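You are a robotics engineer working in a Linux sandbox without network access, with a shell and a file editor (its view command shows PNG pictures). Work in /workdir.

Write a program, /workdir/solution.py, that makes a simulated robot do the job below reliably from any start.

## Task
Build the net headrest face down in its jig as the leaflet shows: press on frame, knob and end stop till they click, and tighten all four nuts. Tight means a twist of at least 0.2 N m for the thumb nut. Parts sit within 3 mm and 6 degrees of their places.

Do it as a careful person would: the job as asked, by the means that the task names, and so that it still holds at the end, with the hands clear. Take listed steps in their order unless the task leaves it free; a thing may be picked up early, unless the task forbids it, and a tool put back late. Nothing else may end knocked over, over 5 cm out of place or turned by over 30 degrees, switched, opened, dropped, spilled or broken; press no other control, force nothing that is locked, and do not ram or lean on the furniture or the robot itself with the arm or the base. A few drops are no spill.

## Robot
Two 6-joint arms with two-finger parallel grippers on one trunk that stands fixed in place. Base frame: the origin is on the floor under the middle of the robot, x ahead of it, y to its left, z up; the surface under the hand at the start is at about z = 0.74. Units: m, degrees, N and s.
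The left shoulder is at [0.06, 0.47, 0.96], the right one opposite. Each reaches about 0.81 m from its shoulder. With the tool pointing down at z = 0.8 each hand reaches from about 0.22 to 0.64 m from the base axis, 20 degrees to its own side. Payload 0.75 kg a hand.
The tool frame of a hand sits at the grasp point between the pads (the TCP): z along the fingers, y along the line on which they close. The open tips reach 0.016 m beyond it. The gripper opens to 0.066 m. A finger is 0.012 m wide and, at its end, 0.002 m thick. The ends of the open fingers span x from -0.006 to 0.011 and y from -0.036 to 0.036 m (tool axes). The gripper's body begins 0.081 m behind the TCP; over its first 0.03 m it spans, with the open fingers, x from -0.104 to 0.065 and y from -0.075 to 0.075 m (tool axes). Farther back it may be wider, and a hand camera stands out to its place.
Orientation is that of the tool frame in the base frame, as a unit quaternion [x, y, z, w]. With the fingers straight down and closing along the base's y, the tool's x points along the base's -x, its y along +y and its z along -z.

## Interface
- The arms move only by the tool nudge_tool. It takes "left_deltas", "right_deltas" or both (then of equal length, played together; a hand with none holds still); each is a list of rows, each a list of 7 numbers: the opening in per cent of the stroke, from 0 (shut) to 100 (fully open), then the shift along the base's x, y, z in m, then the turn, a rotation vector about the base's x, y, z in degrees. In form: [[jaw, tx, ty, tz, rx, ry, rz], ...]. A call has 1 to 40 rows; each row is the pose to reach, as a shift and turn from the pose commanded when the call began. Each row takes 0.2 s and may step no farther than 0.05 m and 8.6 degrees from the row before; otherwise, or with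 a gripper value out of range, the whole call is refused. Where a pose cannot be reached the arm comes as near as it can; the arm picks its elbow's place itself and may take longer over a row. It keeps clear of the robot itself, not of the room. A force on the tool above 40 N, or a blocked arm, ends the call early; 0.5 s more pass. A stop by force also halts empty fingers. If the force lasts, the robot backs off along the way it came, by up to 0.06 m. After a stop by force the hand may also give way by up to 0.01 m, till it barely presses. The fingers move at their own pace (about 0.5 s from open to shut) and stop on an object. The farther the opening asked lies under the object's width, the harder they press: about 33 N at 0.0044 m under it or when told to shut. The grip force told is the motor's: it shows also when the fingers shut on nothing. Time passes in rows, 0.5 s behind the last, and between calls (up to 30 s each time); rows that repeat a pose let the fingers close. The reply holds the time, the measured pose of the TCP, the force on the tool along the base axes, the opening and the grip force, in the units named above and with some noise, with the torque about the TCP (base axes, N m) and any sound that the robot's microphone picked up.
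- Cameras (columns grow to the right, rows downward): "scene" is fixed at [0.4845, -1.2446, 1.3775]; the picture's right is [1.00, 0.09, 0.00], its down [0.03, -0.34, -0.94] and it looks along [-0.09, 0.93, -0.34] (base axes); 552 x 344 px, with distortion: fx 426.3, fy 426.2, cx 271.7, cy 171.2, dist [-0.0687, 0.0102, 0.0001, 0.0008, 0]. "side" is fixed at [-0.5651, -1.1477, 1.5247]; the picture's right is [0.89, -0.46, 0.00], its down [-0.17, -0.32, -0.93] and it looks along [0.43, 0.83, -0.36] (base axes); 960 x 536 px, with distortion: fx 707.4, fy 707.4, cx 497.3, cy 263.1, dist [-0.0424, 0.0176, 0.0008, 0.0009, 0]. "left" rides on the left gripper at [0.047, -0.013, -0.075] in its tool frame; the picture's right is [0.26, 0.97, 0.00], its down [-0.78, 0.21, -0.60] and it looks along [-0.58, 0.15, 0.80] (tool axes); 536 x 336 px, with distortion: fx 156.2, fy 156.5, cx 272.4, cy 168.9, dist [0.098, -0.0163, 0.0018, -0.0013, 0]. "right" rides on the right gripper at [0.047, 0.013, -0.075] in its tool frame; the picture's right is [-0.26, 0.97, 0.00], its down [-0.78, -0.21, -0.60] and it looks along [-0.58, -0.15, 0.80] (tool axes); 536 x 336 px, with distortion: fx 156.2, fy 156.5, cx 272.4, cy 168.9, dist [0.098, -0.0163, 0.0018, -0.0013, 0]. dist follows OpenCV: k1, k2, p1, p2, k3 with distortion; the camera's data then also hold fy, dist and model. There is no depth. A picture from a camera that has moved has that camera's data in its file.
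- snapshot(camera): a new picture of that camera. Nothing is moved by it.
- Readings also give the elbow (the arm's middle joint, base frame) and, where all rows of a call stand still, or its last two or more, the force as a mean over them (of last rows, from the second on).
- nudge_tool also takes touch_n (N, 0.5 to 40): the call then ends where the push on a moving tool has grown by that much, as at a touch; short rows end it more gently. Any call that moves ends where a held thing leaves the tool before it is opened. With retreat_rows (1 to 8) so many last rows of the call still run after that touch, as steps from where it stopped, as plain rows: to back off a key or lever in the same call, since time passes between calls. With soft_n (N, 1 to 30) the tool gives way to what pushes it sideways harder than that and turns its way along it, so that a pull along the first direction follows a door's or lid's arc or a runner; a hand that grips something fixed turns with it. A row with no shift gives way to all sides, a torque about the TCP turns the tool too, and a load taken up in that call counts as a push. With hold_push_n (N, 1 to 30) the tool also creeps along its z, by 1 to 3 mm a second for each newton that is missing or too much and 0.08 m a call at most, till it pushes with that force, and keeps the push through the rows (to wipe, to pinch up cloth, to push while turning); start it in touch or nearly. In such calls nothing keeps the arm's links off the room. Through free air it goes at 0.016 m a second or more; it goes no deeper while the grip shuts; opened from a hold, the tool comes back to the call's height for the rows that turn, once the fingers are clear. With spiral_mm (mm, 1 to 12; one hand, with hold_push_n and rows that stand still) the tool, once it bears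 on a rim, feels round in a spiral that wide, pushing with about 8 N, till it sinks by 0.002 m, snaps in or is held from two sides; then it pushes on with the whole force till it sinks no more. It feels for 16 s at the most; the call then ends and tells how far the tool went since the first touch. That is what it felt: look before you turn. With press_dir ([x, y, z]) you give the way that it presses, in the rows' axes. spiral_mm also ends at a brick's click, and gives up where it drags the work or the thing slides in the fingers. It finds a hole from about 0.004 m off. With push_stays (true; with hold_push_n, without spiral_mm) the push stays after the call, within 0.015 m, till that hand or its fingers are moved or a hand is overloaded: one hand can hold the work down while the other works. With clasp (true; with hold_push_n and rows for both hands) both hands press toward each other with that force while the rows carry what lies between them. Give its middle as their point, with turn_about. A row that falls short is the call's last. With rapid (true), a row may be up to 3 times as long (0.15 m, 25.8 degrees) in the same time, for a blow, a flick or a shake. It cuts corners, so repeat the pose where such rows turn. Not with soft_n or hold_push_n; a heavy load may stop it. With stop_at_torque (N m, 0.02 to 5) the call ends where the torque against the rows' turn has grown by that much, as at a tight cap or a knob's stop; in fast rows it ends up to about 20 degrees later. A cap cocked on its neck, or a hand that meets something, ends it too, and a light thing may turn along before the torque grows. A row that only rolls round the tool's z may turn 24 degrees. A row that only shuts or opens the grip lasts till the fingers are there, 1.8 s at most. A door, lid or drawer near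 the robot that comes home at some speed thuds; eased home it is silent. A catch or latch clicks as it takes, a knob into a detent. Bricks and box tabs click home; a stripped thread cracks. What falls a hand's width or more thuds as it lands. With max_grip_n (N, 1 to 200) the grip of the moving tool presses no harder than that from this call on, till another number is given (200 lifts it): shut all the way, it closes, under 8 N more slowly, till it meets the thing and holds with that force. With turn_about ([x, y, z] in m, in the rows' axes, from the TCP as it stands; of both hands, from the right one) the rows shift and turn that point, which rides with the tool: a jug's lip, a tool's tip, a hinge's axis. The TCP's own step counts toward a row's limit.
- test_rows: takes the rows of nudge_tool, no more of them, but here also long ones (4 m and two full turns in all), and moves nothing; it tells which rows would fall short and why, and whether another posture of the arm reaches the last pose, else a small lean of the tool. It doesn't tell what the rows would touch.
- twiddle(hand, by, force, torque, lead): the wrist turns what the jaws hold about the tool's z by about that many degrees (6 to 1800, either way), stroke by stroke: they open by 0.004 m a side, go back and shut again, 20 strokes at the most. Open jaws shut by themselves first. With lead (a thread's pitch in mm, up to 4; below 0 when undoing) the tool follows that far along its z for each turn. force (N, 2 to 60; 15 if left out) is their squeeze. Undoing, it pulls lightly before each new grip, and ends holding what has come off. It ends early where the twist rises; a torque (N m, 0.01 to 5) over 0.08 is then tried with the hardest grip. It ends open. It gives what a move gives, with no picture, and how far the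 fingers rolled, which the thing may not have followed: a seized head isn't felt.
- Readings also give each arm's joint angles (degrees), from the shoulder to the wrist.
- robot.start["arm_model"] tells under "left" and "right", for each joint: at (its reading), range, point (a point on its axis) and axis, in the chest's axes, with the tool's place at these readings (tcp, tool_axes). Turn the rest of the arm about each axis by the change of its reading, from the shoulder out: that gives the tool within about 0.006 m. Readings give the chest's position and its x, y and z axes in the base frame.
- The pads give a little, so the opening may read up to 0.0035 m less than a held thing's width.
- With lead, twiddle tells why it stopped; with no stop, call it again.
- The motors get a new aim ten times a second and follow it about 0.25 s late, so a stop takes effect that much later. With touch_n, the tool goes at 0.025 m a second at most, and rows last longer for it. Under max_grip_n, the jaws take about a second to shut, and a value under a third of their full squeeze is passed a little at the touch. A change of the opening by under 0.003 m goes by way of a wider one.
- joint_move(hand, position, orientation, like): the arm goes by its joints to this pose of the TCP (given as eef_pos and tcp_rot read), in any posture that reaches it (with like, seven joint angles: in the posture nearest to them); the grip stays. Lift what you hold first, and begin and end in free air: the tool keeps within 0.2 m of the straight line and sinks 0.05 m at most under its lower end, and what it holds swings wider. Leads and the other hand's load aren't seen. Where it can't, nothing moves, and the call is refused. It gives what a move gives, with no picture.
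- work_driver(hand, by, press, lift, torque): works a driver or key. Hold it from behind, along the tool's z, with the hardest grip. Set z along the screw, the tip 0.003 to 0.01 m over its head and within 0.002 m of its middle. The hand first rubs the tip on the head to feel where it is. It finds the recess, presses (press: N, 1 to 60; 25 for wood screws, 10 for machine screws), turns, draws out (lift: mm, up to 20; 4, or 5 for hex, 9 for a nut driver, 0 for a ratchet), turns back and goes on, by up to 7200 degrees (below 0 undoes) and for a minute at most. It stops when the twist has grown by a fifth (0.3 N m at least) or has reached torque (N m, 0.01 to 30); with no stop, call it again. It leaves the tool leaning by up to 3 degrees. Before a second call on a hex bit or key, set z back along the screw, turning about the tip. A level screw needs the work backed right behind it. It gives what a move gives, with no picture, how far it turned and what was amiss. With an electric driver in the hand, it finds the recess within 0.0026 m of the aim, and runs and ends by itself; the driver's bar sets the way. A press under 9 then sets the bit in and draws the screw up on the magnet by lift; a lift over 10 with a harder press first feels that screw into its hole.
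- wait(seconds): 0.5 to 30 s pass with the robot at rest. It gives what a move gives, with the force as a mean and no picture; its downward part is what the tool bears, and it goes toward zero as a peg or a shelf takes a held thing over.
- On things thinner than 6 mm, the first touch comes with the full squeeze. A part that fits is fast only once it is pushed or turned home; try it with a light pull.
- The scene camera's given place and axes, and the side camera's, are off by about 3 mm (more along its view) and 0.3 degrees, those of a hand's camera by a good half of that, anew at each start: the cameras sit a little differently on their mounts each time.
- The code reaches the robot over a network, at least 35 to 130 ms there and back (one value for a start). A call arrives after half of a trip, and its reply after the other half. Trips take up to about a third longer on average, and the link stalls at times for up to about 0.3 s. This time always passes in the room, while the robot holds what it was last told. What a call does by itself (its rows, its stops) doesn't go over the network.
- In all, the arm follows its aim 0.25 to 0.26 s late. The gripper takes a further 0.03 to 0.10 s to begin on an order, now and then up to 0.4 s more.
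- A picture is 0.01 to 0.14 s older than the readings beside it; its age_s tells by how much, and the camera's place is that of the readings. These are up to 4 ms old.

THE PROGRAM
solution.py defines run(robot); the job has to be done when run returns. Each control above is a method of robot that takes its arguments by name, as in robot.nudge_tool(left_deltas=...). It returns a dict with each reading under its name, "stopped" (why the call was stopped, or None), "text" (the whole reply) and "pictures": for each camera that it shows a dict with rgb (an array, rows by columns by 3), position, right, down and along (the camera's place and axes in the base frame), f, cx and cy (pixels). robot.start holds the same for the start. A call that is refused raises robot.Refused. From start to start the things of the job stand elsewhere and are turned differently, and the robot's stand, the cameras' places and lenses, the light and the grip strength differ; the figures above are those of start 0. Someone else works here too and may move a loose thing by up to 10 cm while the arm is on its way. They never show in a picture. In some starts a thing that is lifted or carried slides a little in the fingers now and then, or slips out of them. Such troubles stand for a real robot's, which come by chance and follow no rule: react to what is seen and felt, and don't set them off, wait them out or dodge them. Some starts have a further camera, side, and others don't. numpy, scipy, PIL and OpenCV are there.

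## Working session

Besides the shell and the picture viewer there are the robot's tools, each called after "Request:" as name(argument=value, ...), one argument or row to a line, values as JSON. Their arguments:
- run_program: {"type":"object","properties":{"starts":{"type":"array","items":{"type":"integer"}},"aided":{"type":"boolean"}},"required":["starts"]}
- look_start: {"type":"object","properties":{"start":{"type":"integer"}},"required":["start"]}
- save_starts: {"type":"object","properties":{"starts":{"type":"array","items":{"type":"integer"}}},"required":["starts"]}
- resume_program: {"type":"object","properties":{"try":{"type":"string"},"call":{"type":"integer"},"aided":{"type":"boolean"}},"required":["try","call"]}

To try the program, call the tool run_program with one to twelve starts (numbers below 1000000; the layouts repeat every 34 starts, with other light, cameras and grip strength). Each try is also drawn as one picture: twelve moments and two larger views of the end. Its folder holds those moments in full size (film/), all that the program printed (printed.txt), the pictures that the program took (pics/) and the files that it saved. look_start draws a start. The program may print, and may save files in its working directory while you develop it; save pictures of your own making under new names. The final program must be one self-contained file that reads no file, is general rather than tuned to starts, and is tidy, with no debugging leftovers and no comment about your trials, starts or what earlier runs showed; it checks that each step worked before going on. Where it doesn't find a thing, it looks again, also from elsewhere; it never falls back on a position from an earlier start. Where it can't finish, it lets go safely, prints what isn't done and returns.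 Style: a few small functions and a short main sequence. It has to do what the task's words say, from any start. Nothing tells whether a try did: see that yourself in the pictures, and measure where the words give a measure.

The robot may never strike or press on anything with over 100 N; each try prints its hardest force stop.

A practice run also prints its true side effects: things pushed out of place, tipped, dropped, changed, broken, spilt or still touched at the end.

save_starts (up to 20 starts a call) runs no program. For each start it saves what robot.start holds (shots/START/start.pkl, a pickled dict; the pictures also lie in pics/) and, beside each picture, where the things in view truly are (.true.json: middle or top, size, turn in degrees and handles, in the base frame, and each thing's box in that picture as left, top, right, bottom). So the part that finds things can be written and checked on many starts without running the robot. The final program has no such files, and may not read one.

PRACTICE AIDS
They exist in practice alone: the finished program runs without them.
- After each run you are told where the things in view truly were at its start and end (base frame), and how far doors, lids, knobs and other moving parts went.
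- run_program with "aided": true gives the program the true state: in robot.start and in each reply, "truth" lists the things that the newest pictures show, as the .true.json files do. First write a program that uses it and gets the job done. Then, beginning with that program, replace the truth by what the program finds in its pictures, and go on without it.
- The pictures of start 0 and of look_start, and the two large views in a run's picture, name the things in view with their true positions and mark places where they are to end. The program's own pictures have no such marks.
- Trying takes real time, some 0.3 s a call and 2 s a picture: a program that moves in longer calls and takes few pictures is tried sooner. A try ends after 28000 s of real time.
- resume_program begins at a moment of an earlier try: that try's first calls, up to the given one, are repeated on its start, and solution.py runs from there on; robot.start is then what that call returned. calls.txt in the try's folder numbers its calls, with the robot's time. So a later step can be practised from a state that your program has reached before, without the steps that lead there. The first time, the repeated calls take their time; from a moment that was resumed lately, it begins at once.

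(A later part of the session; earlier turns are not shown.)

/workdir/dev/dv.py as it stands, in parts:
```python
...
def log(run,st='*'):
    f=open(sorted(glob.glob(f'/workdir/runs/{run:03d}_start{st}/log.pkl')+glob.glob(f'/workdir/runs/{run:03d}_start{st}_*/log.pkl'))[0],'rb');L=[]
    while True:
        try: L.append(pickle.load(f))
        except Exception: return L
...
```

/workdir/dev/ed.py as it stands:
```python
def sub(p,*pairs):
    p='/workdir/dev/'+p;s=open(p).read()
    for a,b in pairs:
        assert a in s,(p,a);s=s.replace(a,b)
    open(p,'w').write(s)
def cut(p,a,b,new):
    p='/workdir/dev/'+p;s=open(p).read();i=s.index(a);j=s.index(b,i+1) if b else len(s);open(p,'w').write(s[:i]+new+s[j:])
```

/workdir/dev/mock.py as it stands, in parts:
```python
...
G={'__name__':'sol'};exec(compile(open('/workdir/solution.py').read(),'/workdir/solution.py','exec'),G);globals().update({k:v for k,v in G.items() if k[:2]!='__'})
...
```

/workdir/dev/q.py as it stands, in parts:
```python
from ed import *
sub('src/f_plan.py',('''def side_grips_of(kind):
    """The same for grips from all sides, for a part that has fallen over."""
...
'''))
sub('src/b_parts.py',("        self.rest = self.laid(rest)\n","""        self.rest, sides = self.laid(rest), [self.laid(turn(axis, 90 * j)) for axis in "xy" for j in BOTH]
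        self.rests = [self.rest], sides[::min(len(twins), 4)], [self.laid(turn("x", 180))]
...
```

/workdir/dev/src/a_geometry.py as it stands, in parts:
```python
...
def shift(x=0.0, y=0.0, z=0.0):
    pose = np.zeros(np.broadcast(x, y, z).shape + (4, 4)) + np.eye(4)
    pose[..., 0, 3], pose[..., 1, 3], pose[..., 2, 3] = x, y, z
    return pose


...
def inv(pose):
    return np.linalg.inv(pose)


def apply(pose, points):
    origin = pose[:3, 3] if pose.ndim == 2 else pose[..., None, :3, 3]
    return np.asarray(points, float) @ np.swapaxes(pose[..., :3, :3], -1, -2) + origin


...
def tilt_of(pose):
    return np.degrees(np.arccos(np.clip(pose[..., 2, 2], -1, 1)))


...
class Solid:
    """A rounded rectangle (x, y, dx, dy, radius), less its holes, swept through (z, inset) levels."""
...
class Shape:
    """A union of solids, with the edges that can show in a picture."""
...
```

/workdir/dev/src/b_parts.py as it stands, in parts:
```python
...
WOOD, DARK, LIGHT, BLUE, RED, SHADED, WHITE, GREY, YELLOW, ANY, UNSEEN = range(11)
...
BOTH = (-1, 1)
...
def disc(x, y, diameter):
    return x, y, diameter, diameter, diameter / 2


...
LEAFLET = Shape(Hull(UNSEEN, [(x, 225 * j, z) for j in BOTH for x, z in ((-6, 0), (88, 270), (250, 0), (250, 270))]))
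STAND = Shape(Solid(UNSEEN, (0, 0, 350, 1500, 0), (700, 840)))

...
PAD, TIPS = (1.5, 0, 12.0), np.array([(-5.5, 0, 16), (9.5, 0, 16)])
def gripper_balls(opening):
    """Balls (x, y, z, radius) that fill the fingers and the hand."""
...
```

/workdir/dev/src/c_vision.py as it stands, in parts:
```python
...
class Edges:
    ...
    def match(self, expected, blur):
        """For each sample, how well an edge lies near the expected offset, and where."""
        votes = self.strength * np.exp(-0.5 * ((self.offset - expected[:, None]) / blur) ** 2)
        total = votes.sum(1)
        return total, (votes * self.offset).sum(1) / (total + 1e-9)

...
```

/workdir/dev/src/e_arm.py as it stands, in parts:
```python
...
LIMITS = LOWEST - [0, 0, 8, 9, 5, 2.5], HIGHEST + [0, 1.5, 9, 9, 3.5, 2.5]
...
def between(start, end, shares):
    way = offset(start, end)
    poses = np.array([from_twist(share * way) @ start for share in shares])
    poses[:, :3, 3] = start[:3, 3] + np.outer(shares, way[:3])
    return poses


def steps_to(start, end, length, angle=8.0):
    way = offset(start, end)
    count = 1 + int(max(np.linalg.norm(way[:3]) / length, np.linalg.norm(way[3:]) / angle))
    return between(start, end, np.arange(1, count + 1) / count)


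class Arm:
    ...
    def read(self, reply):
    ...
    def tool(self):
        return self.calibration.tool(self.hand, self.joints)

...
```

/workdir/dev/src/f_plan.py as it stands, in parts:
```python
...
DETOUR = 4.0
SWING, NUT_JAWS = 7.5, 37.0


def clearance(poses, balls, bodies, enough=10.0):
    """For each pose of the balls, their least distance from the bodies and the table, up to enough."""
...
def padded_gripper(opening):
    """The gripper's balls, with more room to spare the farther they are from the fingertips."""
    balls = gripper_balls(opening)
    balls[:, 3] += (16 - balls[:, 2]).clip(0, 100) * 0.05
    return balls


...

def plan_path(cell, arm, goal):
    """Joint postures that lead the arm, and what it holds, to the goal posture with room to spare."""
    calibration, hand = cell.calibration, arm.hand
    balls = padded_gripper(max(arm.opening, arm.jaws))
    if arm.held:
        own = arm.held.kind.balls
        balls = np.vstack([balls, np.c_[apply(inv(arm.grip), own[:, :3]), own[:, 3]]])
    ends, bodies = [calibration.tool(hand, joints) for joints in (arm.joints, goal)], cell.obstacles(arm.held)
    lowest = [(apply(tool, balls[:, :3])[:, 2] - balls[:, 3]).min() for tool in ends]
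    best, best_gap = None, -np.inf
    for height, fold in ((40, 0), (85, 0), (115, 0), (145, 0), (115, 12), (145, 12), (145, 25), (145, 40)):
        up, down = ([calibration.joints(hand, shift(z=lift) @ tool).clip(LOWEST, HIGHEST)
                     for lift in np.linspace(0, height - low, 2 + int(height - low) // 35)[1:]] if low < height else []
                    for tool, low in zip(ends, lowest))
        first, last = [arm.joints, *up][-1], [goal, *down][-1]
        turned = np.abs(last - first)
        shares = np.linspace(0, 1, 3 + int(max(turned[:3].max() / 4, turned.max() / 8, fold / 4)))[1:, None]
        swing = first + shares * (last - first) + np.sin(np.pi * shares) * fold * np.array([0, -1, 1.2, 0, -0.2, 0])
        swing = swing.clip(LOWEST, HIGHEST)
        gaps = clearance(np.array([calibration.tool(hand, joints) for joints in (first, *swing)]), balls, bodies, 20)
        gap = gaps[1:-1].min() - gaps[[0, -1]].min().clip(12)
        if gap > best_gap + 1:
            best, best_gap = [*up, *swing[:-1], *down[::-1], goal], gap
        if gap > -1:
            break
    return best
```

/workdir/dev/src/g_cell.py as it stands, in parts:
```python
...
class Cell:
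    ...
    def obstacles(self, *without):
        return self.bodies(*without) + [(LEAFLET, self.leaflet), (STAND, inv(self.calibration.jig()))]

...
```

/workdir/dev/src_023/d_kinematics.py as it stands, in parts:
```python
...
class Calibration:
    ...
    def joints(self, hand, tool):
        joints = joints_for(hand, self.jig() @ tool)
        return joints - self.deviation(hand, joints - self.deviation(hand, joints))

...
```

```bash
cd /workdir/dev; cat main5.py tail.py mk.sh dv.py f.sh ed.py mock.py t.py
```

```text
STEPS=[(fit_part,s) for s in SEATS[:16]]+[(tighten,s) for s in SEATS[12:16] if TIGHT]+[(fit_part,s) for s in SEATS[16:]]
def true_part(cell,views,lost):
    k=lost.kind;T=[t for t in DEV['truth_seen'] if NAMES.get(t['name']) is k]
    cen=lambda t:np.array(t['centre'])*1e3-[*cell.true_jig,740]
    T=[t for t in T if all(np.linalg.norm(cen(t)-p.middle())>14 for p in cell.parts if p.kind is k)]
    if not T: return None,None
    t=T[-1];H=[]
    for b in range(0,360,15) if 4<t['tilt']<176 else (0,):
        R=turn('x',t['tilt'])@turn('z',b)
        for a in ([t['yaw']+90+180*(k is CLAMP)-yaw_of(R)] if abs(R[2,1])<.97 else range(0,360,20)):
            H.append(shift(*cen(t))@turn('z',a)@R@shift(*-k.middle))
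    F=[cell.locate(views,Part(k,h),[2.5,2.5,.7,2,2,3]) for h in H];pose,sh=max(F,key=lambda f:f[1])
    note('true part',k.name,cen(t),t['tilt'],sh,tilt_of(pose));return Part(k,pose),t
def scrutinise_aided(cell,lost,far=True):
    k=lost.kind;DEV['truth_seen']=[];p=lost;A=[]
    if far:
        A=look_round(cell, lost.middle() * [1, 1, 0.3], 240);p,t=true_part(cell,A,lost)
        if not p: return
    V=look_round(cell,p.middle(),115+k.size.max()/3);p,t=true_part(cell,V,lost)
    if not p: return
    dump(kind='case',name=k.name,far=[(v.call,v.pose) for v in A],near=[(v.call,v.pose) for v in V],lost=lost.pose,pose=p.pose,t=t,parts=[(q.kind.name,q.pose,bool(q.seat)) for q in cell.parts],leaflet=cell.leaflet,values=cell.calibration.values)
    if t['tilt']<2 and t['foot_top_z'][0]<.742: p.pose=levelled(k,k.rest,p.pose)
    cell.parts.append(p)
_insert=insert;RNG=np.random.default_rng()
def insert(cell,arm,seat,place):
    if DEV['mode']=='drop' and seat not in DEV.setdefault('dropped',[]) and RNG.random()<.75:
        DEV['dropped'].append(seat)
        path=plan_path(cell,arm,cell.calibration.joints(arm.hand,shift(z=seat.entry+30)@cell.fitted(seat.base).pose@place@arm.grip).clip(LOWEST,HIGHEST))
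        n=max(1,int((len(path)-1)*RNG.uniform(.35,1)));arm.follow(path[:n]);arm.jaws=arm.opening+12;arm.follow(path[n:n+1]);arm.set_jaws(0)
        raise Trouble('practice drop of '+seat.kind.name)
    DEV.setdefault('dropped',[]).append(seat)
    return _insert(cell,arm,seat,place)
def flips(cell):
    find_missing(cell)
    for k in (END_STOP,NUT,TILT_PAWL,CLAMP,LIFT_PAWL,LINER,KNOB,COVER,CUSHION,SADDLE):
      try:
        part=cell.loose(k)[0]
        for rests in ([k.laid(s) for s in sorted(SIDES,key=lambda s:abs(s[2,:3]@k.size))[:2]],[k.laid(turn('x',180))])[:1 if k is SADDLE else 2]:
            O=[]
            for rest in rests:
                spots,costs=free_spots(cell,part,rest)
                for hand in SHOULDERS:
                    remote=2*costs+((np.linalg.norm((cell.calibration.jig()@spots-SHOULDERS[hand])[:,:2,3],axis=1)-390)/70)**2
                    O+=[Plan(cell,hand,part,part.pose,spots[i]) for i in np.argsort(remote)[:6]]
            pl=cheapest(O);note('FLIP',k.name,pl.cost,show=True)
            if np.isinf(pl.cost): break
            move_aside(cell,pl);cell.parts.remove(part);scrutinise_aided(cell,part,False);find_missing(cell);part=cell.parts[-1]
        for n in range(4):
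            if part.fallen():
                pl=plan_righting(cell,part);note('RIGHT',k.name,tilt_of(part.pose),pl and pl.cost,show=True)
                if not pl: break
                move_aside(cell,pl);cell.parts.remove(part);scrutinise_aided(cell,part,False);find_missing(cell);part=cell.parts[-1]
      except Trouble as e:
        note('TROUBLE',e,show=True);recover(cell);find_missing(cell)
def run(robot):
    global scrutinise
    st=int(os.getcwd().split('start')[-1].split('mock')[-1].split('_')[0]);DEV['mode']=MODES.get(st,'plain')
    if DEV['mode']!='plain' and AIDED: scrutinise=scrutinise_aided
    cell=Cell(robot);find_jig(cell)
    cell.true_jig=np.array([t for t in robot.start['truth'] if t['name']=='headrest post'][0]['centre'][:2])*1e3+[47,395]
    cell.true_jig=np.round((cell.true_jig-[478,75])/50)*50+[478,75]
    for arm in cell.arms.values(): calibrate(cell,arm)
    dump(kind='survey',truth=robot.start['truth'])
    if DEV['mode']=='flip': return flips(cell)
    for step in range(min(LAST,len(STEPS))):
        checkpoint(cell,step);job,seat=STEPS[step]
        for k in range(5):
            try: job(cell,seat);break
            except Trouble as e:
                note('TROUBLE',str(e)[:100],show='practice' not in str(e));tell_truth(cell,seat.kind);checkpoint(cell,step)
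                recover(cell)
                if k==4 or 'to be seen' in str(e) or 'no hand' in str(e): return
        tell_truth(cell,seat.kind)
    for a in cell.arms.values(): cell.park(a)
    note('ALL DONE',show=True)

# ---- dev only
import pickle, time, os, sys, traceback, glob
np.set_printoptions(precision=1,suppress=True,linewidth=200)
DEV=dict(calls=0,truth=[],clock=0,cell=None,seen=[])
_LOG=open('log.pkl','wb');_TXT=open('notes.txt','w')
def dump(**k): pickle.dump(dict(call=DEV['calls'],**k),_LOG);_LOG.flush()
def fmt(a): return f'{a:.2f}' if isinstance(a,(float,np.floating)) else '['+' '.join(f'{x:.1f}' for x in a)+']' if isinstance(a,np.ndarray) and a.ndim==1 else str(a)
def note(*a,show=False):
    s=f"{DEV['calls']} {DEV['clock']:.0f}s "+' '.join(map(fmt,a));_TXT.write(s+'\n');_TXT.flush()
    if show: print(s)
class Proxy:
    def __init__(s,r): s._r=r;s.start=r.start;s.Refused=r.Refused
    def __getattr__(s,n):
        if n.startswith('_'): raise AttributeError(n)
        def f(**k):
            try: r=getattr(s._r,n)(**k)
            except s.Refused as e: note('REFUSED',n,str(e)[:300]);raise
            DEV['calls']+=1;DEV['clock']=r.get('clock',DEV['clock'])
            if n=='snapshot' and r.get('truth'): DEV['truth']=r['truth'];DEV['truth_seen']=DEV.get('truth_seen',[])[-200:]+r['truth'];DEV['seen']+=[t for t in r['truth'] if t['name']=='thumb nut' and DEV['calls']<250 and all(np.abs(np.subtract(t['centre'],o['centre'])).max()>.01 for o in DEV['seen']+s.start['truth'])]
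            d={a:b for a,b in r.items() if a!='pictures'}
            dump(kind=n,args=k,r=d)
            extra=[l for l in r['text'].split('\n') if l and not l.startswith(('left','right','chest','clock','stops so far'))]
            if n!='snapshot' and (r['stopped'] or extra): note('REPLY',n,r['stopped'],'|',' '.join(extra)[:400])
            return r
        return f
_fit=fit
def _name(shape): return next(k.name for k in (JIG,*KINDS) if k.shape is shape)
def fit(views,body,pivot,doubt,others=(),reach=8):
    out=_fit(views,body,pivot,doubt,others,reach);by=[f.name for f in traceback.extract_stack()[-6:-1] if f.name[0]!='<']
    for view in views if 'examine' not in by and 'settle' not in by else (): dump(kind='fit',pic=getattr(view,'call',None),pose=view.pose,bodies=[(_name(body[0]),body[1])],others=[(_name(s),p) for s,p in others],pivot=pivot,doubt=doubt,reach=reach,move=out[0],share=out[1],by=by)
    return out
_view=Arm.view
def view_(s):
    v=_view(s);v.call=DEV['calls']
    dump(kind='view',hand=s.hand,joints=s.joints,opening=s.opening,tool=s.tool(),pose=v.pose,focal=v.focal,centre=v.centre,lens=v.lens,jig=s.calibration.jig(),png=cv2.imencode('.png',v.rgb.astype('u1'),[16,1])[1],free=cv2.imencode('.png',v.free)[1])
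    return v
Arm.view=view_
_follow=Arm.follow
def follow_(s,path,learn=False,*a,**k):
    free=learn
    q0,trim=s.joints,s.trim.copy();r=_follow(s,path,free,*a,**k)
    dump(kind='follow',hand=s.hand,q0=q0,path=np.array(path),q=s.joints,aim=s.aim,trim=trim,free=free,held=s.held and s.held.kind.name,err=offset(s.calibration.tool(s.hand,path[-1]),s.tool()),tool=s.tool(),opening=s.opening)
    return r
Arm.follow=follow_
class _P(pickle.Pickler):
    def persistent_id(s,o):
        if isinstance(o,Proxy): return 'robot'
        if isinstance(o,Kind): return 'K'+o.name
        if isinstance(o,type) and globals().get(o.__name__) is o and o.__module__==Arm.__module__: return 'C'+o.__name__
class _U(pickle.Unpickler):
    def persistent_load(s,i):
        return DEV['robot'] if i=='robot' else globals()[i[1:]] if i[0]=='C' else next(k for k in (JIG,*KINDS) if k.name==i[1:])
def checkpoint(cell,step):
    with open(f"state_{DEV['calls']}.pkl",'wb') as f: _P(f).dump((cell,step,DEV['calls']))
    note('== step',step,STEPS[step][1].kind.name if step<len(STEPS) else '','cpu %.0f'%time.process_time())
def restore(run,call):
    cell,step,DEV['calls']=_U(open(f'/workdir/runs/{run}/state_{call}.pkl','rb')).load()
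    for a in cell.arms.values(): a.read(DEV['robot'].wait(seconds=0.5));a.take_aim()
    return cell,step
def tell_truth(cell,kind):
    for t in DEV['truth']:
        if NAMES.get(t['name']) is kind: note('truth',np.array(t['centre'])*1e3-[*cell.true_jig,740],t['yaw']+90,t['tilt'],np.array(t['foot_top_z'])*1e3-740)
_run=run
def run(robot):
    DEV['robot']=Proxy(robot)
    try: _run(DEV['robot'])
    except Exception: note(traceback.format_exc()[-700:],show=True)
    note('end cpu %.0f'%time.process_time())
#!/bin/bash
# mk.sh main.py "RESUME=None;LAST=3"
cd /workdir/dev; (cat src/*.py truth.py; echo "RESUME=None;LAST=99;$2"; [ -n "$1" ] && cat $1; cat tail.py) > ../solution.py; python -m py_compile ../solution.py
from lib import *
KN={k.name:k for k in (JIG,*KINDS)}
def log(run,st='*'):
    f=open(sorted(glob.glob(f'/workdir/runs/{run:03d}_start{st}/log.pkl')+glob.glob(f'/workdir/runs/{run:03d}_start{st}_*/log.pkl'))[0],'rb');L=[]
    while True:
        try: L.append(pickle.load(f))
        except Exception: return L
def mkview(l):
    v=View(dict(rgb=cv2.imdecode(l['png'],1),f=l['focal'][0],fy=l['focal'][1],cx=l['centre'][0],cy=l['centre'][1],dist=l['lens']),l['pose']);v.free=cv2.imdecode(l['free'],0);v.l=l;return v
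def B(b): return [(KN[n].shape,p) for n,p in b]
def show(L,call,size=(480,330),which=None,draw=True,pad=25,box=None):
    l=[l for l in L if l['kind']=='view' and l['call']<=call][-1];v=mkview(l);F=[f for f in L if f['kind']=='fit' and f['pic']==l['call']];P=[];txt=str(l['call'])
    for f in F:
        v.pose=f['pose'];P.append(v.project(v.outline(*[(s,f['move']@p) for s,p in B(f['bodies'])][0],B(f['others']))[:,:3]));txt+=' %s %.2f'%(f['bodies'][0][0].split()[-1],f['share'])
    lo,hi=np.zeros(2),np.array([536.,336])
    if which is not None and len(P)>which and len(P[which]): lo,hi=P[which].min(0)-pad,P[which].max(0)+pad
    if box: lo,hi=np.array(box[:2],float),np.array(box[2:],float)
    k=(np.array(size)/(hi-lo)).min();o=np.array(size)/2-k*(lo+hi)/2
    im=cv2.warpAffine((255*(v.rgb/255)**0.75).astype('u1'),np.array([[k,0,o[0]],[0,k,o[1]]]),size,flags=cv2.INTER_CUBIC)
    for p,c in zip(P*draw,itertools.cycle([(255,255,0),(0,255,0),(255,0,255),(0,255,255)])):
        for u in (p*k+o).round().astype(int)[::1 if k>1.5 else 2]: cv2.circle(im,tuple(map(int,u)),int(k>3),c,-1)
    cv2.putText(im,txt,(3,15),0,0.5,(255,0,0),1);return im
def views(L,a=0,b=1e9): return [l['call'] for l in L if l['kind']=='view' and a<=l['call']<=b]
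def fits(L,a=0,b=1e9,jig=False):
    for f in L:
        if f['kind']=='fit' and a<=f['call']<=b and (jig or f['by'][-1]!='look'):
            print(f['call'],f['bodies'][0][0],f['by'][-2],'%.2f'%f['share'],to_twist(inv(f['pivot'])@f['move']@f['pivot']).round(1))
def moves(L,a=0,b=1e9):
    for f in L:
        if f['kind']=='nudge_tool': r=f['r']
        if f['kind']=='follow' and a<=f['call']<=b: print(f['call'],f['hand'][0],len(f['path']),f['tool'][:3,3].round(1),'err',f['err'].round(1),'F',r.get(f['hand']+'_mean force',r[f['hand']+'_ft_force']),'w %.1f'%f['opening'])
def mosaic(V,z=12,g=None,k=1):
    g=level_grid(*TABLE_AXES,z) if g is None else g;tot=0;W=1e-6
    for view in V:
        rays, pixels = view.pose[:3, 3] - g, view.project(g)
        w = view.shows(pixels) * unit(rays)[..., 2] ** 6 * 270 ** 2 / (rays ** 2).sum(-1);tot=tot+view.colours(pixels)/view.table_colour*[130,150,170]*w[...,None];W=W+w
    return cv2.resize((tot/W[...,None]).clip(0,255).astype('u1')[::-1,::-1],None,fx=k,fy=k)
#!/bin/bash
# f.sh run start from to [grep -v pattern]
awk -v a=$3 -v b=$4 '$1+0>=a && $1+0<=b' /workdir/runs/$(printf %03d $1)_start$2/notes.txt | grep -vE " ends |${5:-xxxx}" | cut -c1-${W:-130}
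def sub(p,*pairs):
    p='/workdir/dev/'+p;s=open(p).read()
    for a,b in pairs:
        assert a in s,(p,a);s=s.replace(a,b)
    open(p,'w').write(s)
def cut(p,a,b,new):
    p='/workdir/dev/'+p;s=open(p).read();i=s.index(a);j=s.index(b,i+1) if b else len(s);open(p,'w').write(s[:i]+new+s[j:])
"""smoke test of ../solution.py on a kinematic stand-in: python mock.py START"""
import sys,os,runpy,pickle,numpy as np
os.makedirs('/tmp/mock%s'%sys.argv[1],exist_ok=True);os.chdir('/tmp/mock%s'%sys.argv[1])
G={'__name__':'sol'};exec(compile(open('/workdir/solution.py').read(),'/workdir/solution.py','exec'),G);globals().update({k:v for k,v in G.items() if k[:2]!='__'})
class Mock:
    class Refused(Exception): pass
    def __init__(s,st):
        s.r=pickle.load(open(f'/workdir/shots/{st}/start.pkl','rb'));s.t=0
        s.q={h:np.delete(s.r[h+'_joint angles'],2)*SENSES[h] for h in SENSES};s.aim={h:links(h,q)[-1] for h,q in s.q.items()};s.w={h:66 for h in SENSES}
        import json,glob
        T=[]
        for f in glob.glob(f'/workdir/shots/{st}/pics/*.true.json'):
            t=json.load(open(f));t=t if isinstance(t,list) else next(v for v in t.values() if isinstance(v,list));T+=[x for x in t if x['centre'] not in [o['centre'] for o in T]]
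        s.start=dict(s.reply(),truth=T)
    def reply(s):
        r=dict(stopped=None,text='',clock=s.t)
        for h,q in s.q.items():
            p=links(h,q)[-1];r.update({h+'_joint angles':np.insert(q*SENSES[h],2,0).tolist(),h+'_eef_pos':p[:3,3]/1e3,h+'_tcp_rot':Rotation.from_matrix(p[:3,:3]).as_quat(),h+'_width':s.w[h]/1e3,h+'_ft_force':[0,0,0],h+'_mean force':[0,0,0],h+'_wrist_torque':[0,0,0],h+'_grasp_force':0})
        return r
    def to(s,h,aim):
        c=joints_for(h,aim)
        if np.abs(links(h,c)[-1]-aim).max()>0.5 or c[1]>70 or c[4]>126 or abs(c[5])>175: print('UNREACHABLE',h,c)
        t=weight_torques(links(h,c));m=c-Arm.SAG[0]-Arm.SAG[1]*t;f=Arm.FRICTION[0]+Arm.FRICTION[1]*abs(t);s.q[h]=s.q[h].clip(m-f,m+f)
    def nudge_tool(s,**k):
        for h in SENSES:
            last=np.zeros(7);base=s.aim[h];assert len(k.get(h+'_deltas',[]))<=40
            for row in k.get(h+'_deltas',[]):
                row=np.array(row);assert 0<=row[0]<=100 and np.linalg.norm((row-last)[1:4])<=.05;last=row;s.t+=.2
                a=from_twist([0,0,0,*row[4:]])@base;a[:3,3]=base[:3,3]+row[1:4]*1e3;s.to(h,a);s.aim[h]=a;s.w[h]=row[0]*.663 or W[0]
        s.t+=.6;return s.reply()
    def joint_move(s,hand,position,orientation,like=None):
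        a=shift(*np.multiply(position,1e3));a[:3,:3]=Rotation.from_quat(orientation).as_matrix();s.aim[hand]=a;s.to(hand,a);s.t+=1.3;return s.reply()
    def wait(s,seconds): s.t+=seconds;return s.reply()
    def twiddle(s,**k): return s.reply()
    def snapshot(s,camera):
        c=links(camera,s.q[camera])[-1]@MOUNTS[camera]
        return dict(stopped=None,text='',pictures={camera:dict(s.r['pictures'][camera],position=c[:3,3]/1e3,right=c[:3,0],down=c[:3,1],along=c[:3,2])})
W=[20];_pu=G['pick_up']
def pu(cell,plan,*a,**k): W[0]=plan.width-1;return _pu(cell,plan,*a,**k)
G['pick_up']=pu;G['fit']=lambda *a,**k:(np.eye(4),0.8,np.diag([9,9,9,99,99,99.]));G['dump']=lambda **k:0
if os.path.exists('/workdir/dev/mockx.py'): exec(open('/workdir/dev/mockx.py').read())
m=Mock(int(sys.argv[1]));G['run'](m);print('mock',sys.argv[1],'done at %.0f s, cpu %.0f'%(m.t,time.process_time()))
from lib import *
if __name__=='__main__': print('   ',' '.join(f'{s.kind.name.split()[-1][:7]:7}' for s in SEATS))
ALL=(6,11,16,24,26,33,12,4,5,19,9,18,0,1,15,25,28,8,10,13,14,17,20,21,22,23,29,30,32,27,2,3,7,31)
def fake(s):
    T=truths(s);c=Cell.__new__(Cell);c.jig=Part(JIG,np.eye(4));c.leaflet=shift(175 if s%34 in(24,26,6,11,16,33) else 160);c.calibration=Calibration();c.calibration.values[:2]=np.array([t for t in T if t['name']=='headrest post'][0]['centre'][:2])*1e3+[47,396]
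    c.parts=[Part(NAMES[t['name']],inv(c.calibration.jig())@true_pose(t)) for t in T if t['name'] in NAMES];return c
if __name__=='__main__':
  for s in eval(sys.argv[1]):
    c=fake(s);o=[];t0=time.time()
    for seat in SEATS:
        tag=''
        if not [p for p in c.loose() if p.kind is seat.kind]: o.append('?');continue
        try:
            for k in range(10):
                pl,last=plan_next(c,seat,9-k);pl.part.pose=pl.goal
                if last: break
                tag+='*' if pl.part.kind is seat.kind else 'C'
            p=pl.part;o.append(f"{pl.hand[0]}{np.degrees(np.arcsin(-pl.grip[2,0])):+03.0f}{tag or '/'}{pl.cost:<2.0f}")
        except Trouble:
            p=[p for p in c.loose() if p.kind is seat.kind][0]
            Q=[Plan(c,h,p,p.pose,seat.place(),seat.sunk) for h in SHOULDERS];o.append(tag+'XX'+''.join('-'if np.isinf(x.min()) else n for q in Q for n,x in (('t',q.take_costs),('p',q.put_costs)))+'X')
        p.pose=seat.place();p.seat=seat
    print(f'{s:3}',*o,'%.0f'%(time.time()-t0),flush=True)
```

```bash
cd /workdir/dev; cat lib.py truth.py mockx.py | cut -c1-220; cat > sl.py <<'E'
from dv import *
for d in sorted(glob.glob('/workdir/runs/0*_start*')):
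    run=int(d.split('/')[-1][:3]);st=d.split('start')[-1]
    if run<int(sys.argv[1]) or not glob.glob(d+'/notes.txt') or 'left the tool' not in open(d+'/notes.txt').read(): continue
    L=log(run,st);jig=None;held=None
    for l in L:
        if l['kind']=='view': jig=l['jig']
        if l['kind']=='follow': held=l['held']
        if l['kind']=='nudge_tool' and l['r']['stopped'] and 'left the tool' in l['r']['stopped']:
            h='left' if 'left_deltas' in l['args'] else 'right'
            print(run,st,l['call'],held,apply(inv(jig),np.array(l['r'][h+'_eef_pos'])*1e3).round(),len(l['args'][h+'_deltas']),l['r']['stopped'][:70])
E
python sl.py 20
```

```text
import pickle,json,glob,time,sys
from geo import load,sheet,start
for f in sorted(glob.glob('/workdir/dev/src/*.py')): exec(compile(open(f).read(),f,'exec'))
np.set_printoptions(precision=2,suppress=True,linewidth=200)
exec(open('/workdir/dev/truth.py').read())
def note(*a,**k): NOTES.append(a)
NOTES=[]
def truths(s):
    out=[]
    for f in glob.glob(f'/workdir/shots/{s}/pics/*.true.json'):
        t=json.load(open(f));t=t if isinstance(t,list) else next(v for v in t.values() if isinstance(v,list))
        out+=[x for x in t if x['centre'] not in [o['centre'] for o in out]]
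    return out
def wrap(d): return (d+180)%360-180
NAMES={'net panel':PANEL,'neck cushion':CUSHION,'tilt pawl':TILT_PAWL,'collar saddle':SADDLE,'lift pawl':LIFT_PAWL,'headrest post':POST,'collar cover':COVER,'pivot liner':LINER,'pivot clamp':CLAMP,'headrest frame':FRAME,
def true_pose(t):
    k=NAMES[t['name']];return levelled(k,shift(z=740)@k.rest,_tp(t,k))
def _tp(t,k):
    return shift(t['centre'][0]*1e3,t['centre'][1]*1e3,740)@turn('z',t['yaw']+90+180*(k is CLAMP))@shift(90*(k is POST))@(shift(z=12)@turn('y',-8.9)@shift(z=-12) if k is POST else np.eye(4))

_n=Mock.nudge_tool;CNT=[0]
def nn(s,**k):
    r=_n(s,**k)
    if 'stop_at_torque' in k:
        CNT[0]+=1
        if CNT[0]%16 in(14,15): r['stopped']='torque'
    return r
Mock.nudge_tool=nn
_s=Mock.snapshot
def ss(s,camera):
    r=_s(s,camera if camera in SENSES else 'left');p=[t for t in s.start['truth'] if t['name']=='headrest post'][0]['centre']
    r['truth']=[dict(name='thumb nut',centre=[p[0]-.1,p[1]+y,.747],yaw=0,tilt=0,foot_top_z=[.74,.754]) for y in (.8,.85)];return r
Mock.snapshot=ss
def sj(view):
    p=[t for t in m.start['truth'] if t['name']=='headrest post'][0]['centre'];return 1,(np.array(p[:2])*1e3+[47-550,396])*(sys._getframe(1).f_code.co_name=='find_jig')
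G['spot_jig']=sj
def ident(cell,views):
    T=m.start['truth']+ss(m,'left')['truth'];j=np.array([t for t in T if t['name']=='headrest post'][0]['centre'][:2])*1e3+[47,395]
    cell.parts=[Part(NAMES[t['name']],shift(*-j,-740)@true_pose(t)) for t in T if t['name'] in NAMES]
G['identify']=ident;G['find_leaflet']=lambda v,o:shift(160)

_ph=G['push_home']
def ph(cell,arm,seat,*a):
    arm.clicks+=seat.kind in SNAPPING;return _ph(cell,arm,seat,*a)
G['push_home']=ph
if 'true_part' in G: G['true_part']=lambda cell,V,lost:(lost,dict(tilt=tilt_of(lost.pose),foot_top_z=[.74]))
23 36 129 cushion [ -81. -293.  165.] 30 stopped in row 8 (right hand): the held thing left the tool; the comma
23 42 378 clamp [-197. -132.   64.] 34 stopped in row 7 (right hand): the held thing left the tool; the comma
23 58 286 None [ -57. -520.   49.] 7 stopped in row 7 (right hand): the held thing left the tool; the comma
23 58 422 cover [-155.   -6.  168.] 5 stopped in row 4 (right hand): the held thing left the tool; the comma
24 39 133 net panel [ -4. 259. 101.] 22 stopped in row 8 (left hand): the held thing left the tool; the comman
24 39 450 saddle [  69. -169.  175.] 40 stopped in row 9 (right hand): the held thing left the tool; the comma
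```

```bash
cd /workdir/dev; cp -r src src_024
cat > e1.py <<'E'
from ed import *
cut('src/f_plan.py','def plan_path(',None,'''def skim(tools, balls, bodies, margin, lifts):
    """Raises the lifts of a row of tool poses till the balls pass over the bodies, on gentle slopes."""
    low = np.ones(len(tools), bool)
    for _ in range(32):
        if low.any():
            low[low] = clearance(shift(z=lifts[low]) @ tools[low], balls, bodies, margin) < margin - 0.1
            lifts = lifts + 6 * low
    heights, way = tools[:, 2, 3] + lifts, np.arange(len(tools))
    return (heights - 25 * (np.abs(way - way[:, None]) - 1).clip(0)).max(1) - tools[:, 2, 3]


def plan_path(cell, arm, goal):
    """Joint postures that lead the arm to the goal posture with room to spare, carrying what it holds low."""
    calibration, hand, bodies = cell.calibration, arm.hand, cell.obstacles(arm.held)
    balls, margin, options = padded_gripper(max(arm.opening, arm.jaws)), 24, []
    if arm.held:
        points = apply(inv(arm.grip), arm.held.kind.balls[:, :3])
        balls, margin = np.vstack([balls, np.c_[points, 1 + 0.12 * np.linalg.norm(points - PAD, axis=1)]]), 12
    for fold in (0, 12, 25, 40):
        turned = np.abs(goal - arm.joints)
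        shares = np.linspace(0, 1, 3 + int(max(turned[:3].max() / 3.5, turned.max() / 8, fold / 3)))[:, None]
        swing = arm.joints + shares * (goal - arm.joints) + np.sin(np.pi * shares) * fold * FOLDING
        tools, lifts = np.array([calibration.tool(hand, joints) for joints in swing]), np.zeros(len(swing))
        if arm.held:
            lifts[1:-1] = margin - clearance(tools[1:-1], balls, [], np.inf)
        tools = np.array([tools[0], *shift(z=skim(tools, balls, bodies, margin, lifts)) @ tools, tools[-1]])
        poses = np.vstack([steps_to(a, b, 40, 12) for a, b in zip(tools, tools[1:])])
        path = [calibration.joints(hand, pose).clip(*LIMITS) for pose in poses]
        gap = clearance(np.array([calibration.tool(hand, joints) for joints in path[:-1]]), balls, bodies).min()
        options.append((gap - fold / 20, path))
        if gap > 9:
            break
    return max(options, key=lambda option: option[0])[1]

''')
sub('src/f_plan.py',("SWING, NUT_JAWS = 7.5, 37.0\n","SWING, NUT_JAWS = 7.5, 37.0\nFOLDING = np.array([0, -1, 1.2, 0, -0.2, 0])\n"))
sub('src/b_parts.py',("STAND = Shape(Solid(UNSEEN, (0, 0, 350, 1500, 0), (700, 840)))",
"""STAND = Shape(Solid(UNSEEN, (0, 0, 350, 1500, 0), (700, 840)),
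              *[Solid(UNSEEN, disc(60, 470 * j, 170), (840, 980)) for j in BOTH])"""))
sub('main5.py',("    cell.true_jig=np.round((cell.true_jig-[478,75])/50)*50+[478,75]\n",""))
E
python e1.py
cat >> mockx.py <<'E'
_pp=G['plan_path'];STAT=[]
def pp(cell,arm,goal):
    t=time.time();P=_pp(cell,arm,goal);t=time.time()-t;Q=np.array([arm.joints,*P]);c=cell.calibration
    T=np.array([c.tool(arm.hand,q) for q in Q]);D=np.vstack([between(a,b,(.25,.5,.75,1)) for a,b in zip(T,T[1:])]);balls=gripper_balls(max(arm.opening,arm.jaws))
    if arm.held: own=arm.held.kind.balls;own=np.c_[apply(inv(arm.grip),own[:,:3]),0*own[:,3]];balls=np.vstack([balls,own])
    g=clearance(D,balls,cell.obstacles(arm.held),40);jump=np.abs(np.diff(Q,axis=0)).max()
    if g.min()<9 or jump>20 or os.environ.get('V') and arm.held: print(arm.hand[0],arm.held and arm.held.kind.name,len(P),'gap %.0f at %d jump %.0f t %.2f'%(g.min(),g.argmin()/4,jump,t),clearance(T,own if arm.held else balls,[],999).round().astype(int)[::1+len(T)//22],'tilt %.0f'%tilt_of(T@inv(arm.grip)).max() if arm.held else '')
    return P
G['plan_path']=pp
E
./mk.sh main5.py "TIGHT=1;AIDED=0;MODES={}"; (V=1 python mock.py 1 > a.txt 2>&1 & python mock.py 3 > b.txt 2>&1; wait); cat a.txt b.txt | cut -c1-200
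```

```text
l net panel 17 gap 19 at 0 jump 8 t 0.06 [30 51 57 61 60 59 56 54 50 50 47 50 53 54 55 60 61 60] tilt 11
r cushion 17 gap 22 at 8 jump 8 t 0.08 [30 64 86 85 83 81 75 65 64 59 59 60 54 55 55 62 66 66] tilt 10
l frame 31 gap 32 at 13 jump 9 t 0.11 [30 44 45 45 42 39 35 32 51 58 67 75 76 76 75 76] tilt 50
r tilt pawl 24 gap 12 at 20 jump 6 t 0.09 [30 29 33 33 20 69 81 81 57 57 80 86 87] tilt 14
r liner 20 gap 15 at 2 jump 7 t 0.07 [30 30 30 15 25 50 75 75 81 81 81 81 81 81 75 63 63 75 87 87 87] tilt 5
r liner 19 gap 16 at 8 jump 7 t 0.09 [30 30 33 45 57 57 74 87 99 99 99 87 75 81 81 81 81 69 56 30] tilt 4
l liner 18 gap 16 at 16 jump 4 t 0.06 [30 30 39 57 75 81 81 81 81 81 81 81 75 69 69 75 87 87 87] tilt 0
r saddle 12 gap 21 at 7 jump 5 t 0.07 [ 30  38  63  80 104 104 104 104 104  87 103 103 103] tilt 1
r lift pawl 19 gap 17 at 3 jump 8 t 0.11 [ 30  30  28  23  23  29  35  34  34  33  33  49  75 101 127 133 135 137 138 115] tilt 10
r post 24 gap 17 at 23 jump 7 t 0.16 [ 30  30  26  23  35  34  59  65 101 125 124 118 105] tilt 9
r clamp 28 gap 15 at 17 jump 5 t 0.16 [ 30  30  17  23  23  38  88 113 113  77 113 113 113 122 122] tilt 0
l clamp 21 gap 19 at 5 jump 5 t 0.15 [ 30  30  62 112 136 136 112 112 112 113 122] tilt 1
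r cover 22 gap 17 at 15 jump 5 t 0.16 [ 30  32  37  62  67 110 122 134 134 140 156 156] tilt 2
l thumb nut 29 gap 15 at 19 jump 6 t 0.16 [ 30  30  15  15  15  15  15  57  57  87  99 111 111 111 122] tilt 7
l thumb nut 26 gap 15 at 12 jump 5 t 0.12 [ 30  30  15  15  15  15  15  15  15  57  57  87 122 122] tilt 1
l thumb nut 29 gap 15 at 2 jump 6 t 0.19 [ 30  30  15  15  15  15  15  15  32  61 111 111 117 135 156] tilt 2
r None 22 gap 0 at 21 jump 6 t 0.06 [283 283 274 262 247 229 208 184 158 152 152  81] 
r thumb nut 19 gap -9 at 1 jump 5 t 0.57 [ 30  60  90 120 119 117 117 117 123 123 123 123 135 135 135 135 135 155 156 156] tilt 4
r end stop 23 gap 14 at 16 jump 5 t 0.13 [ 30  30  15  15  15  15  27  75  81 111 117 138] tilt 2
l knob 28 gap 16 at 9 jump 8 t 0.20 [ 30  29  16  16  16  16  28  70 100 124 124 124 118 138 139] tilt 20
771 1784s ALL DONE
mock 1 done at 1784 s, cpu 71
l None 27 gap -2 at 26 jump 8 t 0.07 [154 153 155 153 151 135 132 135 136 134 130 129 128 104] 
l thumb nut 12 gap -8 at 1 jump 4 t 0.46 [ 30  60  90 120 120 117 123 123 135 135 156 156 156] tilt 1
808 1699s ALL DONE
mock 3 done at 1699 s, cpu 72
```

```bash
cd /workdir/dev; cat > dn.py <<'E'
import glob,re,sys,collections
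D=collections.defaultdict(list)
for f in sorted(sum([glob.glob(f'/workdir/runs/{int(r):03d}_start*/notes.txt') for r in sys.argv[1].split(',')],[])):
    cur=None
    for l in open(f):
        m=re.match(r'\d+ \d+s plan (.*) (left|right)',l)
        if m: cur=[];D[m[1]].append((f.split('start')[1].split('/')[0],cur))
        m=re.match(r'\d+ \d+s (in) \[.*?\] \[(.*?)\]',l) or re.match(r'\d+ \d+s (down|rest) \[(.*?)\]',l)
        if m and cur is not None: cur.append(m[1][0]+m[2].split()[2])
for k,v in D.items():
    if len(sys.argv)<3 or any(a in k for a in sys.argv[2:]): print(k,' | '.join(s+':'+' '.join(c) for s,c in v if c))
E
python dn.py 24 cushion nut liner pawl; grep -h "" /workdir/runs/024_start37/notes.txt | grep -A24 "plan cushion" | cut -c1-150
```

```text
cushion 37:i6.2 d6.3 r0.8 | 39:i9.8 d10.5 d10.5 i10.7 d11.6 d11.6 i9.1 d7.5 r1.4 | 44:i8.8 d5.4 r2.1 | 45:i6.2 d6.5 r3.4 r2.0
thumb nut 37:i7.3 d6.9 r0.2 | 37:i8.0 d5.3 r0.1 | 37:i4.7 d4.9 r0.8 | 37:i4.1 d1.7 r-0.4 r-3.9 | 37:i8.4 d2.7 r-0.5 r-2.8 | 39:i11.4 i11.5 i11.5 i10.9 i11.3 i11.4 i11.1 i11.2 i11.1 i7.8 d5.5 r0.3 | 39:i5.6 d5.6 r1.0 | 39:i5.2 d5.5 r1.0 | 44:i7.5 d7.5 d7.5 i7.7 d7.7 d7.7 i9.1 d7.8 d7.6 i9.2 d7.5 d7.7 i13.2 i7.5 d7.5 d7.6 i13.4 i13.2 i7.5 d7.4 d7.4 i7.2 d7.4 d7.5 i13.5 i7.6 d7.5 d7.5 i10.1 d7.6 d7.6 i13.8 i13.5 i13.9 | 44:i6.0 d6.0 r-0.2 | 44:i12.4 i6.6 d6.7 r0.4 | 44:i9.5 d5.2 r0.6 | 44:i12.3 i5.9 d6.2 r-0.7
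tilt pawl 37:i-0.7 d-0.5 r-2.6 | 39:i-0.8 d3.3 r-0.7 | 44:i-0.1 d0.9 r-1.5 | 45:i-0.7 d1.5 r2.3 r0.5
liner 37:i1.0 d0.6 r-0.5 | 37:i1.6 d2.1 r-0.2 | 39:i1.1 d1.5 r-0.4 | 39:i-0.1 d1.8 r0.0 | 44:i6.7 i0.3 d1.3 r-0.7 | 44:i6.7 i8.3 i1.8 d2.2 r0.1 | 45:i-0.6 d3.4 r-1.6 | 45:i0.8 d3.9 r-0.8 r-0.5
lift pawl 37:i5.1 d-0.3 r-1.2 | 39:i4.5 d4.7 d4.6 i11.2 i5.6 d5.1 d5.2 i11.1 i10.4 i10.5 i11.3 i5.4 d-0.3 r-0.2 | 44:i11.6 i11.1 i6.5 d-1.0 r-0.7
99 252s plan cushion right 20.10 [-1.4 -56.6 28.2] [90.0 -8.0 140.0] [-28.7 0.0 12.3]
102 264s seen [-0.6 0.2 0.4 0.0 -0.1 -0.2] 0.93
104 266s seen [0.9 -0.6 1.1 0.1 -0.1 -0.3] 0.74
106 268s seen [0.3 -0.1 1.0 0.0 -0.1 -0.1] 0.69
107 269s at grip [1.8 0.1 1.0 0.1 -0.3 0.0]
108 271s width 27.60 29.19 [1.8 0.0 1.0 0.0 -0.3 0.1]
110 273s held [-0.6 -1.1 -0.3 -1.2 0.0 -0.0] 0.63 [-0.5 -1.0 -0.8 -1.2 0.1 -0.0] 0.66
112 280s held [-0.3 -0.9 -0.5 -1.0 0.5 -0.0] 0.61 [-0.1 -0.6 -1.8 -0.7 0.6 -0.2] 0.69
114 282s held [-0.4 -0.7 -0.4 -0.4 0.1 -0.6] 0.62 [-0.2 -0.6 -1.1 -0.4 0.2 -0.6] 0.64
116 283s held [-0.4 -0.8 -0.3 -0.3 0.0 -0.5] 0.65 [-0.2 -0.6 -1.0 -0.2 0.1 -0.6] 0.66
117 286s in [0.0 0.0] [-0.5 -0.2 6.2 0.1 0.1 0.0] 13.70
119 287s held [-0.1 -0.9 -0.2 0.3 0.3 -0.8] 0.81 [0.2 -0.6 -1.1 0.6 0.4 -0.9] 0.82
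119 287s down [0.3 -0.6 6.3 -0.3 -0.1 -0.6] 6 0
122 290s rest [1.1 -0.5 0.8 0.0 -1.1 -0.1] 0.91
122 290s truth [-27.0 -6.0 23.0] 180.00 0 [12.0 34.0]
122 290s == step 2 frame cpu 39
122 290s plan clamp right 5.21 [8.9 0.0 18.3] [-0.0 0.0 -140.0] [-192.5 -464.6 0.0]
124 302s seen [0.4 0.1 -1.0 -0.1 0.0 0.1] 0.70
126 304s seen [0.3 0.4 -1.5 -0.1 0.1 -0.1] 0.71
128 306s seen [0.1 0.0 -1.6 -0.1 0.0 -0.1] 0.77
129 308s at grip [1.6 0.7 2.1 0.4 -0.1 0.1]
130 309s width 44.30 45.00 [2.5 0.3 2.1 0.5 -0.1 0.0]
132 311s held [0.5 0.0 0.5 -0.5 0.8 -0.6] 0.75 [-0.2 -0.1 1.5 -0.1 -4.2 -0.2] 0.77
134 317s held [0.5 0.0 0.5 -0.6 0.1 -0.5] 0.75 [-0.1 -0.1 1.5 -0.2 -5.0 -0.3] 0.76
137 323s plan clamp left 9.37 [1.2 -23.9 21.0] [-90.0 -8.0 -140.0] [-221.8 -100.2 0.0]
```

```bash
cd /workdir/dev; cat mo.py | cut -c1-250; grep -A12 "plan tilt pawl" ../runs/024_start44/notes.txt | cut -c1-140|head -40; for s in 37 39 45; do grep -A9 "plan tilt pawl" ../runs/024_start$s/notes.txt | grep held | cut -c1-140; done
```

```text
from dv import *
def data(name,by,runs,step=1):
    D=[]
    for r,s in runs:
        L=log(r,s);V={l['call']:l for l in L if l['kind']=='view'};seen=set()
        for f in L:
            if f['kind']=='fit' and f['bodies'][0][0]==name and f['by'][-2] in by and f['share']>.25 and f['pic'] not in seen:
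                seen.add(f['pic']);D.append((V[f['pic']],f,s))
    o=[]
    for l,f,s in D[::step]: v=mkview(l);v.pose=f['pose'];o.append((v,f,s))
    return o
R23=[(23,s) for s in (42,58,60,63,35)]
def score(shape,D,flat=True):
    sh=[]
    for v,f,s in D:
        p=f['move']@f['bodies'][0][1];k=KN[f['bodies'][0][0]];p=levelled(k,k.rest,p)
        sh.append(fit([v],(shape,p),shift(*apply(p,k.middle)),[1.5,1.5,.2,.1,.1,3],(),5)[1])
    return np.array(sh)
def tune(mk,p,D):
    p=np.array(p,float);best=score(Shape(*mk(*p)),D).mean();print(p,best)
    for st in (.8,.4):
        for i in range(len(p)):
            for d in (st,-st):
                while True:
                    q=p.copy();q[i]+=d
                    if q[i]<.05: break
                    s=score(Shape(*mk(*q)),D).mean()
                    if s>best+.001: best,p=s,q
                    else: break
    print(p,best,np.sort(score(Shape(*mk(*p)),D))[:6],flush=True)
if __name__=='__main__':
  if sys.argv[1]=='a':
    D=data('clamp',['pick_up'],R23,2);print(len(D))
    tune(lambda w,l,r,c,hy,hd:[Solid(ANY,(0,0,w,l,r),(0,13-c,(13,c))),mark(ANY,(0,0,w-2*c-.2,l-2*c-.2,max(r-c,.5)),13),*[mark(DARK,disc(0,hy,hd),13)]*4],[26,45,5,1.5,12,6.6],D)
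  else:
    D=data('liner',['pick_up'],R23,2);print(len(D))
    tune(lambda w,h,d,g,gz:[Solid(WHITE, (0, h/2, w, h, 0), (-d/2, d/2), [disc(0, gz, g)], ACROSS)],[24,15.6,15.8,12,16],D)
def vis(v,shape,p,size=(260,260),pad=8):
    rows=v.outline(shape,p);e=Edges(v,rows,3);found=e.match(np.zeros(len(rows)),.7)[0]
    lo,hi=e.pixels.min(0)-pad,e.pixels.max(0)+pad;k=(np.array(size)/(hi-lo)).min();o=np.array(size)/2-k*(lo+hi)/2
    im=cv2.warpAffine(v.rgb.astype('u1'),np.array([[k,0,o[0]],[0,k,o[1]]]),size,flags=cv2.INTER_CUBIC)
    for u,f in zip((e.pixels*k+o).round().astype(int),found): cv2.circle(im,tuple(map(int,u)),1,(0,200,0) if f>.5 else (255,0,0),-1)
    return im
256 609s plan tilt pawl left 0.44 [0.0 4.7 21.9] [90.0 0.0 -164.0] [-223.9 452.6 0.0]
259 629s seen [0.0 0.5 -0.1 0.0 0.0 1.4] 0.93
261 632s seen [0.1 0.3 -0.3 -0.0 0.1 0.4] 0.88
263 633s seen [0.3 -0.1 -0.4 -0.0 0.1 -0.3] 0.89
264 635s at grip [-1.0 -1.1 0.5 -0.3 -0.0 0.3]
265 636s width 12.90 14.00 [-1.4 -0.5 0.0 -0.1 0.1 0.3]
267 638s held [-0.9 -0.1 -0.0 -0.1 -0.7 0.1] 0.92 [-1.1 -0.1 0.3 -0.3 -1.1 0.2] 0.93
270 649s held [-0.6 -0.3 0.1 -0.2 -1.9 -0.0] 0.79 [-1.5 0.0 2.0 -0.2 -2.1 -0.0] 0.96
273 655s plan tilt pawl left 2.47 [8.9 0.0 20.8] [-0.0 0.0 -140.0] [-21.3 0.0 43.3]
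275 660s seen [0.1 1.1 -0.2 0.0 -0.0 1.5] 0.77
277 662s seen [0.1 -0.5 -0.1 0.0 -0.0 -1.1] 0.97
279 664s seen [-0.0 0.2 -0.2 0.0 -0.0 -0.6] 0.95
280 666s at grip [1.1 -1.0 -0.1 -0.3 -0.1 0.3]
281 667s width 23.00 24.00 [2.0 -1.3 0.2 -0.3 -0.5 0.4]
283 669s held [0.1 0.0 0.0 -0.0 0.6 0.1] 0.96 [0.1 0.0 -0.1 -0.1 1.2 0.1] 0.97
285 676s held [0.3 -0.2 0.0 0.2 0.6 -0.1] 0.63 [-0.8 -0.2 2.4 0.7 0.2 -0.4] 0.67
287 678s held [0.3 -0.2 0.1 0.2 1.0 -0.1] 0.46 [2.3 -0.1 -4.1 0.0 -8.0 0.2] 0.72
287 678s TROUBLE the tilt pawl has slid too far in the fingers
287 678s truth [-18.0 -6.0 66.0] -1.00 1 [59.0 73.0]
287 678s == step 3 tilt pawl cpu 76
291 695s held [-0.1 -0.0 0.0 -0.1 -1.0 0.1] 0.54 [-0.5 -0.1 2.3 -0.1 11.2 0.1] 0.66
294 700s plan tilt pawl left 2.47 [8.9 0.0 20.8] [-0.0 0.0 -140.0] [-21.3 0.0 43.3]
296 704s seen [0.9 -3.4 -0.0 -0.0 -0.0 0.5] 0.85
298 706s seen [-0.3 0.1 -0.1 -0.0 -0.0 -1.0] 0.84
300 707s seen [-0.0 0.3 -0.0 -0.0 -0.0 0.2] 0.81
301 709s at grip [-1.4 -0.2 -0.8 0.1 0.3 -0.2]
302 711s width 23.00 24.00 [-1.5 -0.1 -0.9 0.2 0.3 -0.1]
304 713s held [0.1 -0.0 0.0 0.1 0.4 -0.1] 0.97 [0.1 0.0 -0.1 0.1 0.8 -0.2] 0.97
307 728s held [0.2 -0.3 0.0 0.3 0.5 -0.3] 0.75 [-0.7 -0.2 2.1 0.7 -0.8 -0.5] 0.72
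309 730s held [0.1 -0.1 -0.0 0.0 0.7 -0.0] 0.63 [1.6 -0.0 -3.0 0.0 -5.2 -0.1] 0.73
311 732s held [-0.0 0.1 -0.1 -0.1 -1.8 0.1] 0.77 [1.3 0.2 -2.4 -0.4 -2.3 -0.0] 0.85
312 734s in [0.0 0.0] [-0.0 -0.6 -0.1 0.2 0.0 -0.2] 5.20
314 735s held [0.3 -0.1 0.0 0.1 0.7 -0.1] 0.75 [-0.0 -0.1 0.7 0.1 -0.4 -0.1] 0.85
314 735s down [-0.0 0.0 0.9 -0.0 -2.5 0.2] 1.80 0
222 496s held [0.6 -0.3 0.0 0.2 -0.0 -0.1] 0.93 [0.7 -0.2 -0.1 0.3 -0.1 -0.1] 0.93
224 502s held [0.5 -0.5 -0.0 0.3 -0.9 -0.0] 0.62 [1.2 -0.4 -1.5 0.8 -0.7 -0.3] 0.63
226 503s held [0.4 -0.6 -0.0 0.4 -0.4 -0.1] 0.80 [1.4 -0.4 -2.4 0.8 1.3 -0.4] 0.85
228 505s held [0.4 -0.5 -0.0 0.4 -0.1 -0.2] 0.75 [1.5 -0.3 -2.2 -0.0 -0.7 0.3] 0.77
332 764s held [0.4 -0.0 0.1 -0.0 -0.2 0.1] 0.78 [-0.2 -0.1 1.4 0.1 -1.0 0.0] 0.79
334 769s held [0.4 0.2 0.0 -0.1 -0.2 -0.0] 0.89 [0.1 0.1 0.7 -0.1 -0.5 -0.0] 0.89
336 771s held [0.4 0.1 0.0 0.0 0.7 -0.1] 0.66 [-0.1 0.1 1.2 -0.1 -0.7 -0.1] 0.43
338 773s held [0.3 0.1 -0.0 0.1 -1.0 -0.2] 0.80 [0.6 0.1 -0.5 0.1 -1.4 -0.4] 0.83
277 651s held [-0.6 0.1 -0.0 -0.1 -0.7 0.0] 0.70 [-4.5 -0.1 5.8 0.0 10.3 0.1] 0.84
279 654s held [-0.6 0.1 -0.0 -0.2 -0.7 0.1] 0.87 [-0.5 0.1 -0.0 -0.3 -1.6 0.3] 0.90
293 681s held [-0.7 0.0 -0.1 0.4 -0.9 -0.7] 0.61 [0.5 -0.0 -2.2 0.7 -2.7 -1.0] 0.67
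296 691s held [-1.0 0.0 -0.1 0.2 2.2 -0.3] 0.59 [0.4 0.0 2.1 0.2 -9.9 -0.7] 0.72
298 693s held [-0.9 0.0 -0.2 0.2 1.6 -0.4] 0.59 [0.6 0.0 2.2 -0.1 -11.3 -0.1] 0.74
300 695s held [0.0 0.0 0.0 -0.1 -0.5 0.0] 0.80 [0.3 0.0 -0.3 -0.1 -1.1 -0.0] 0.81
```

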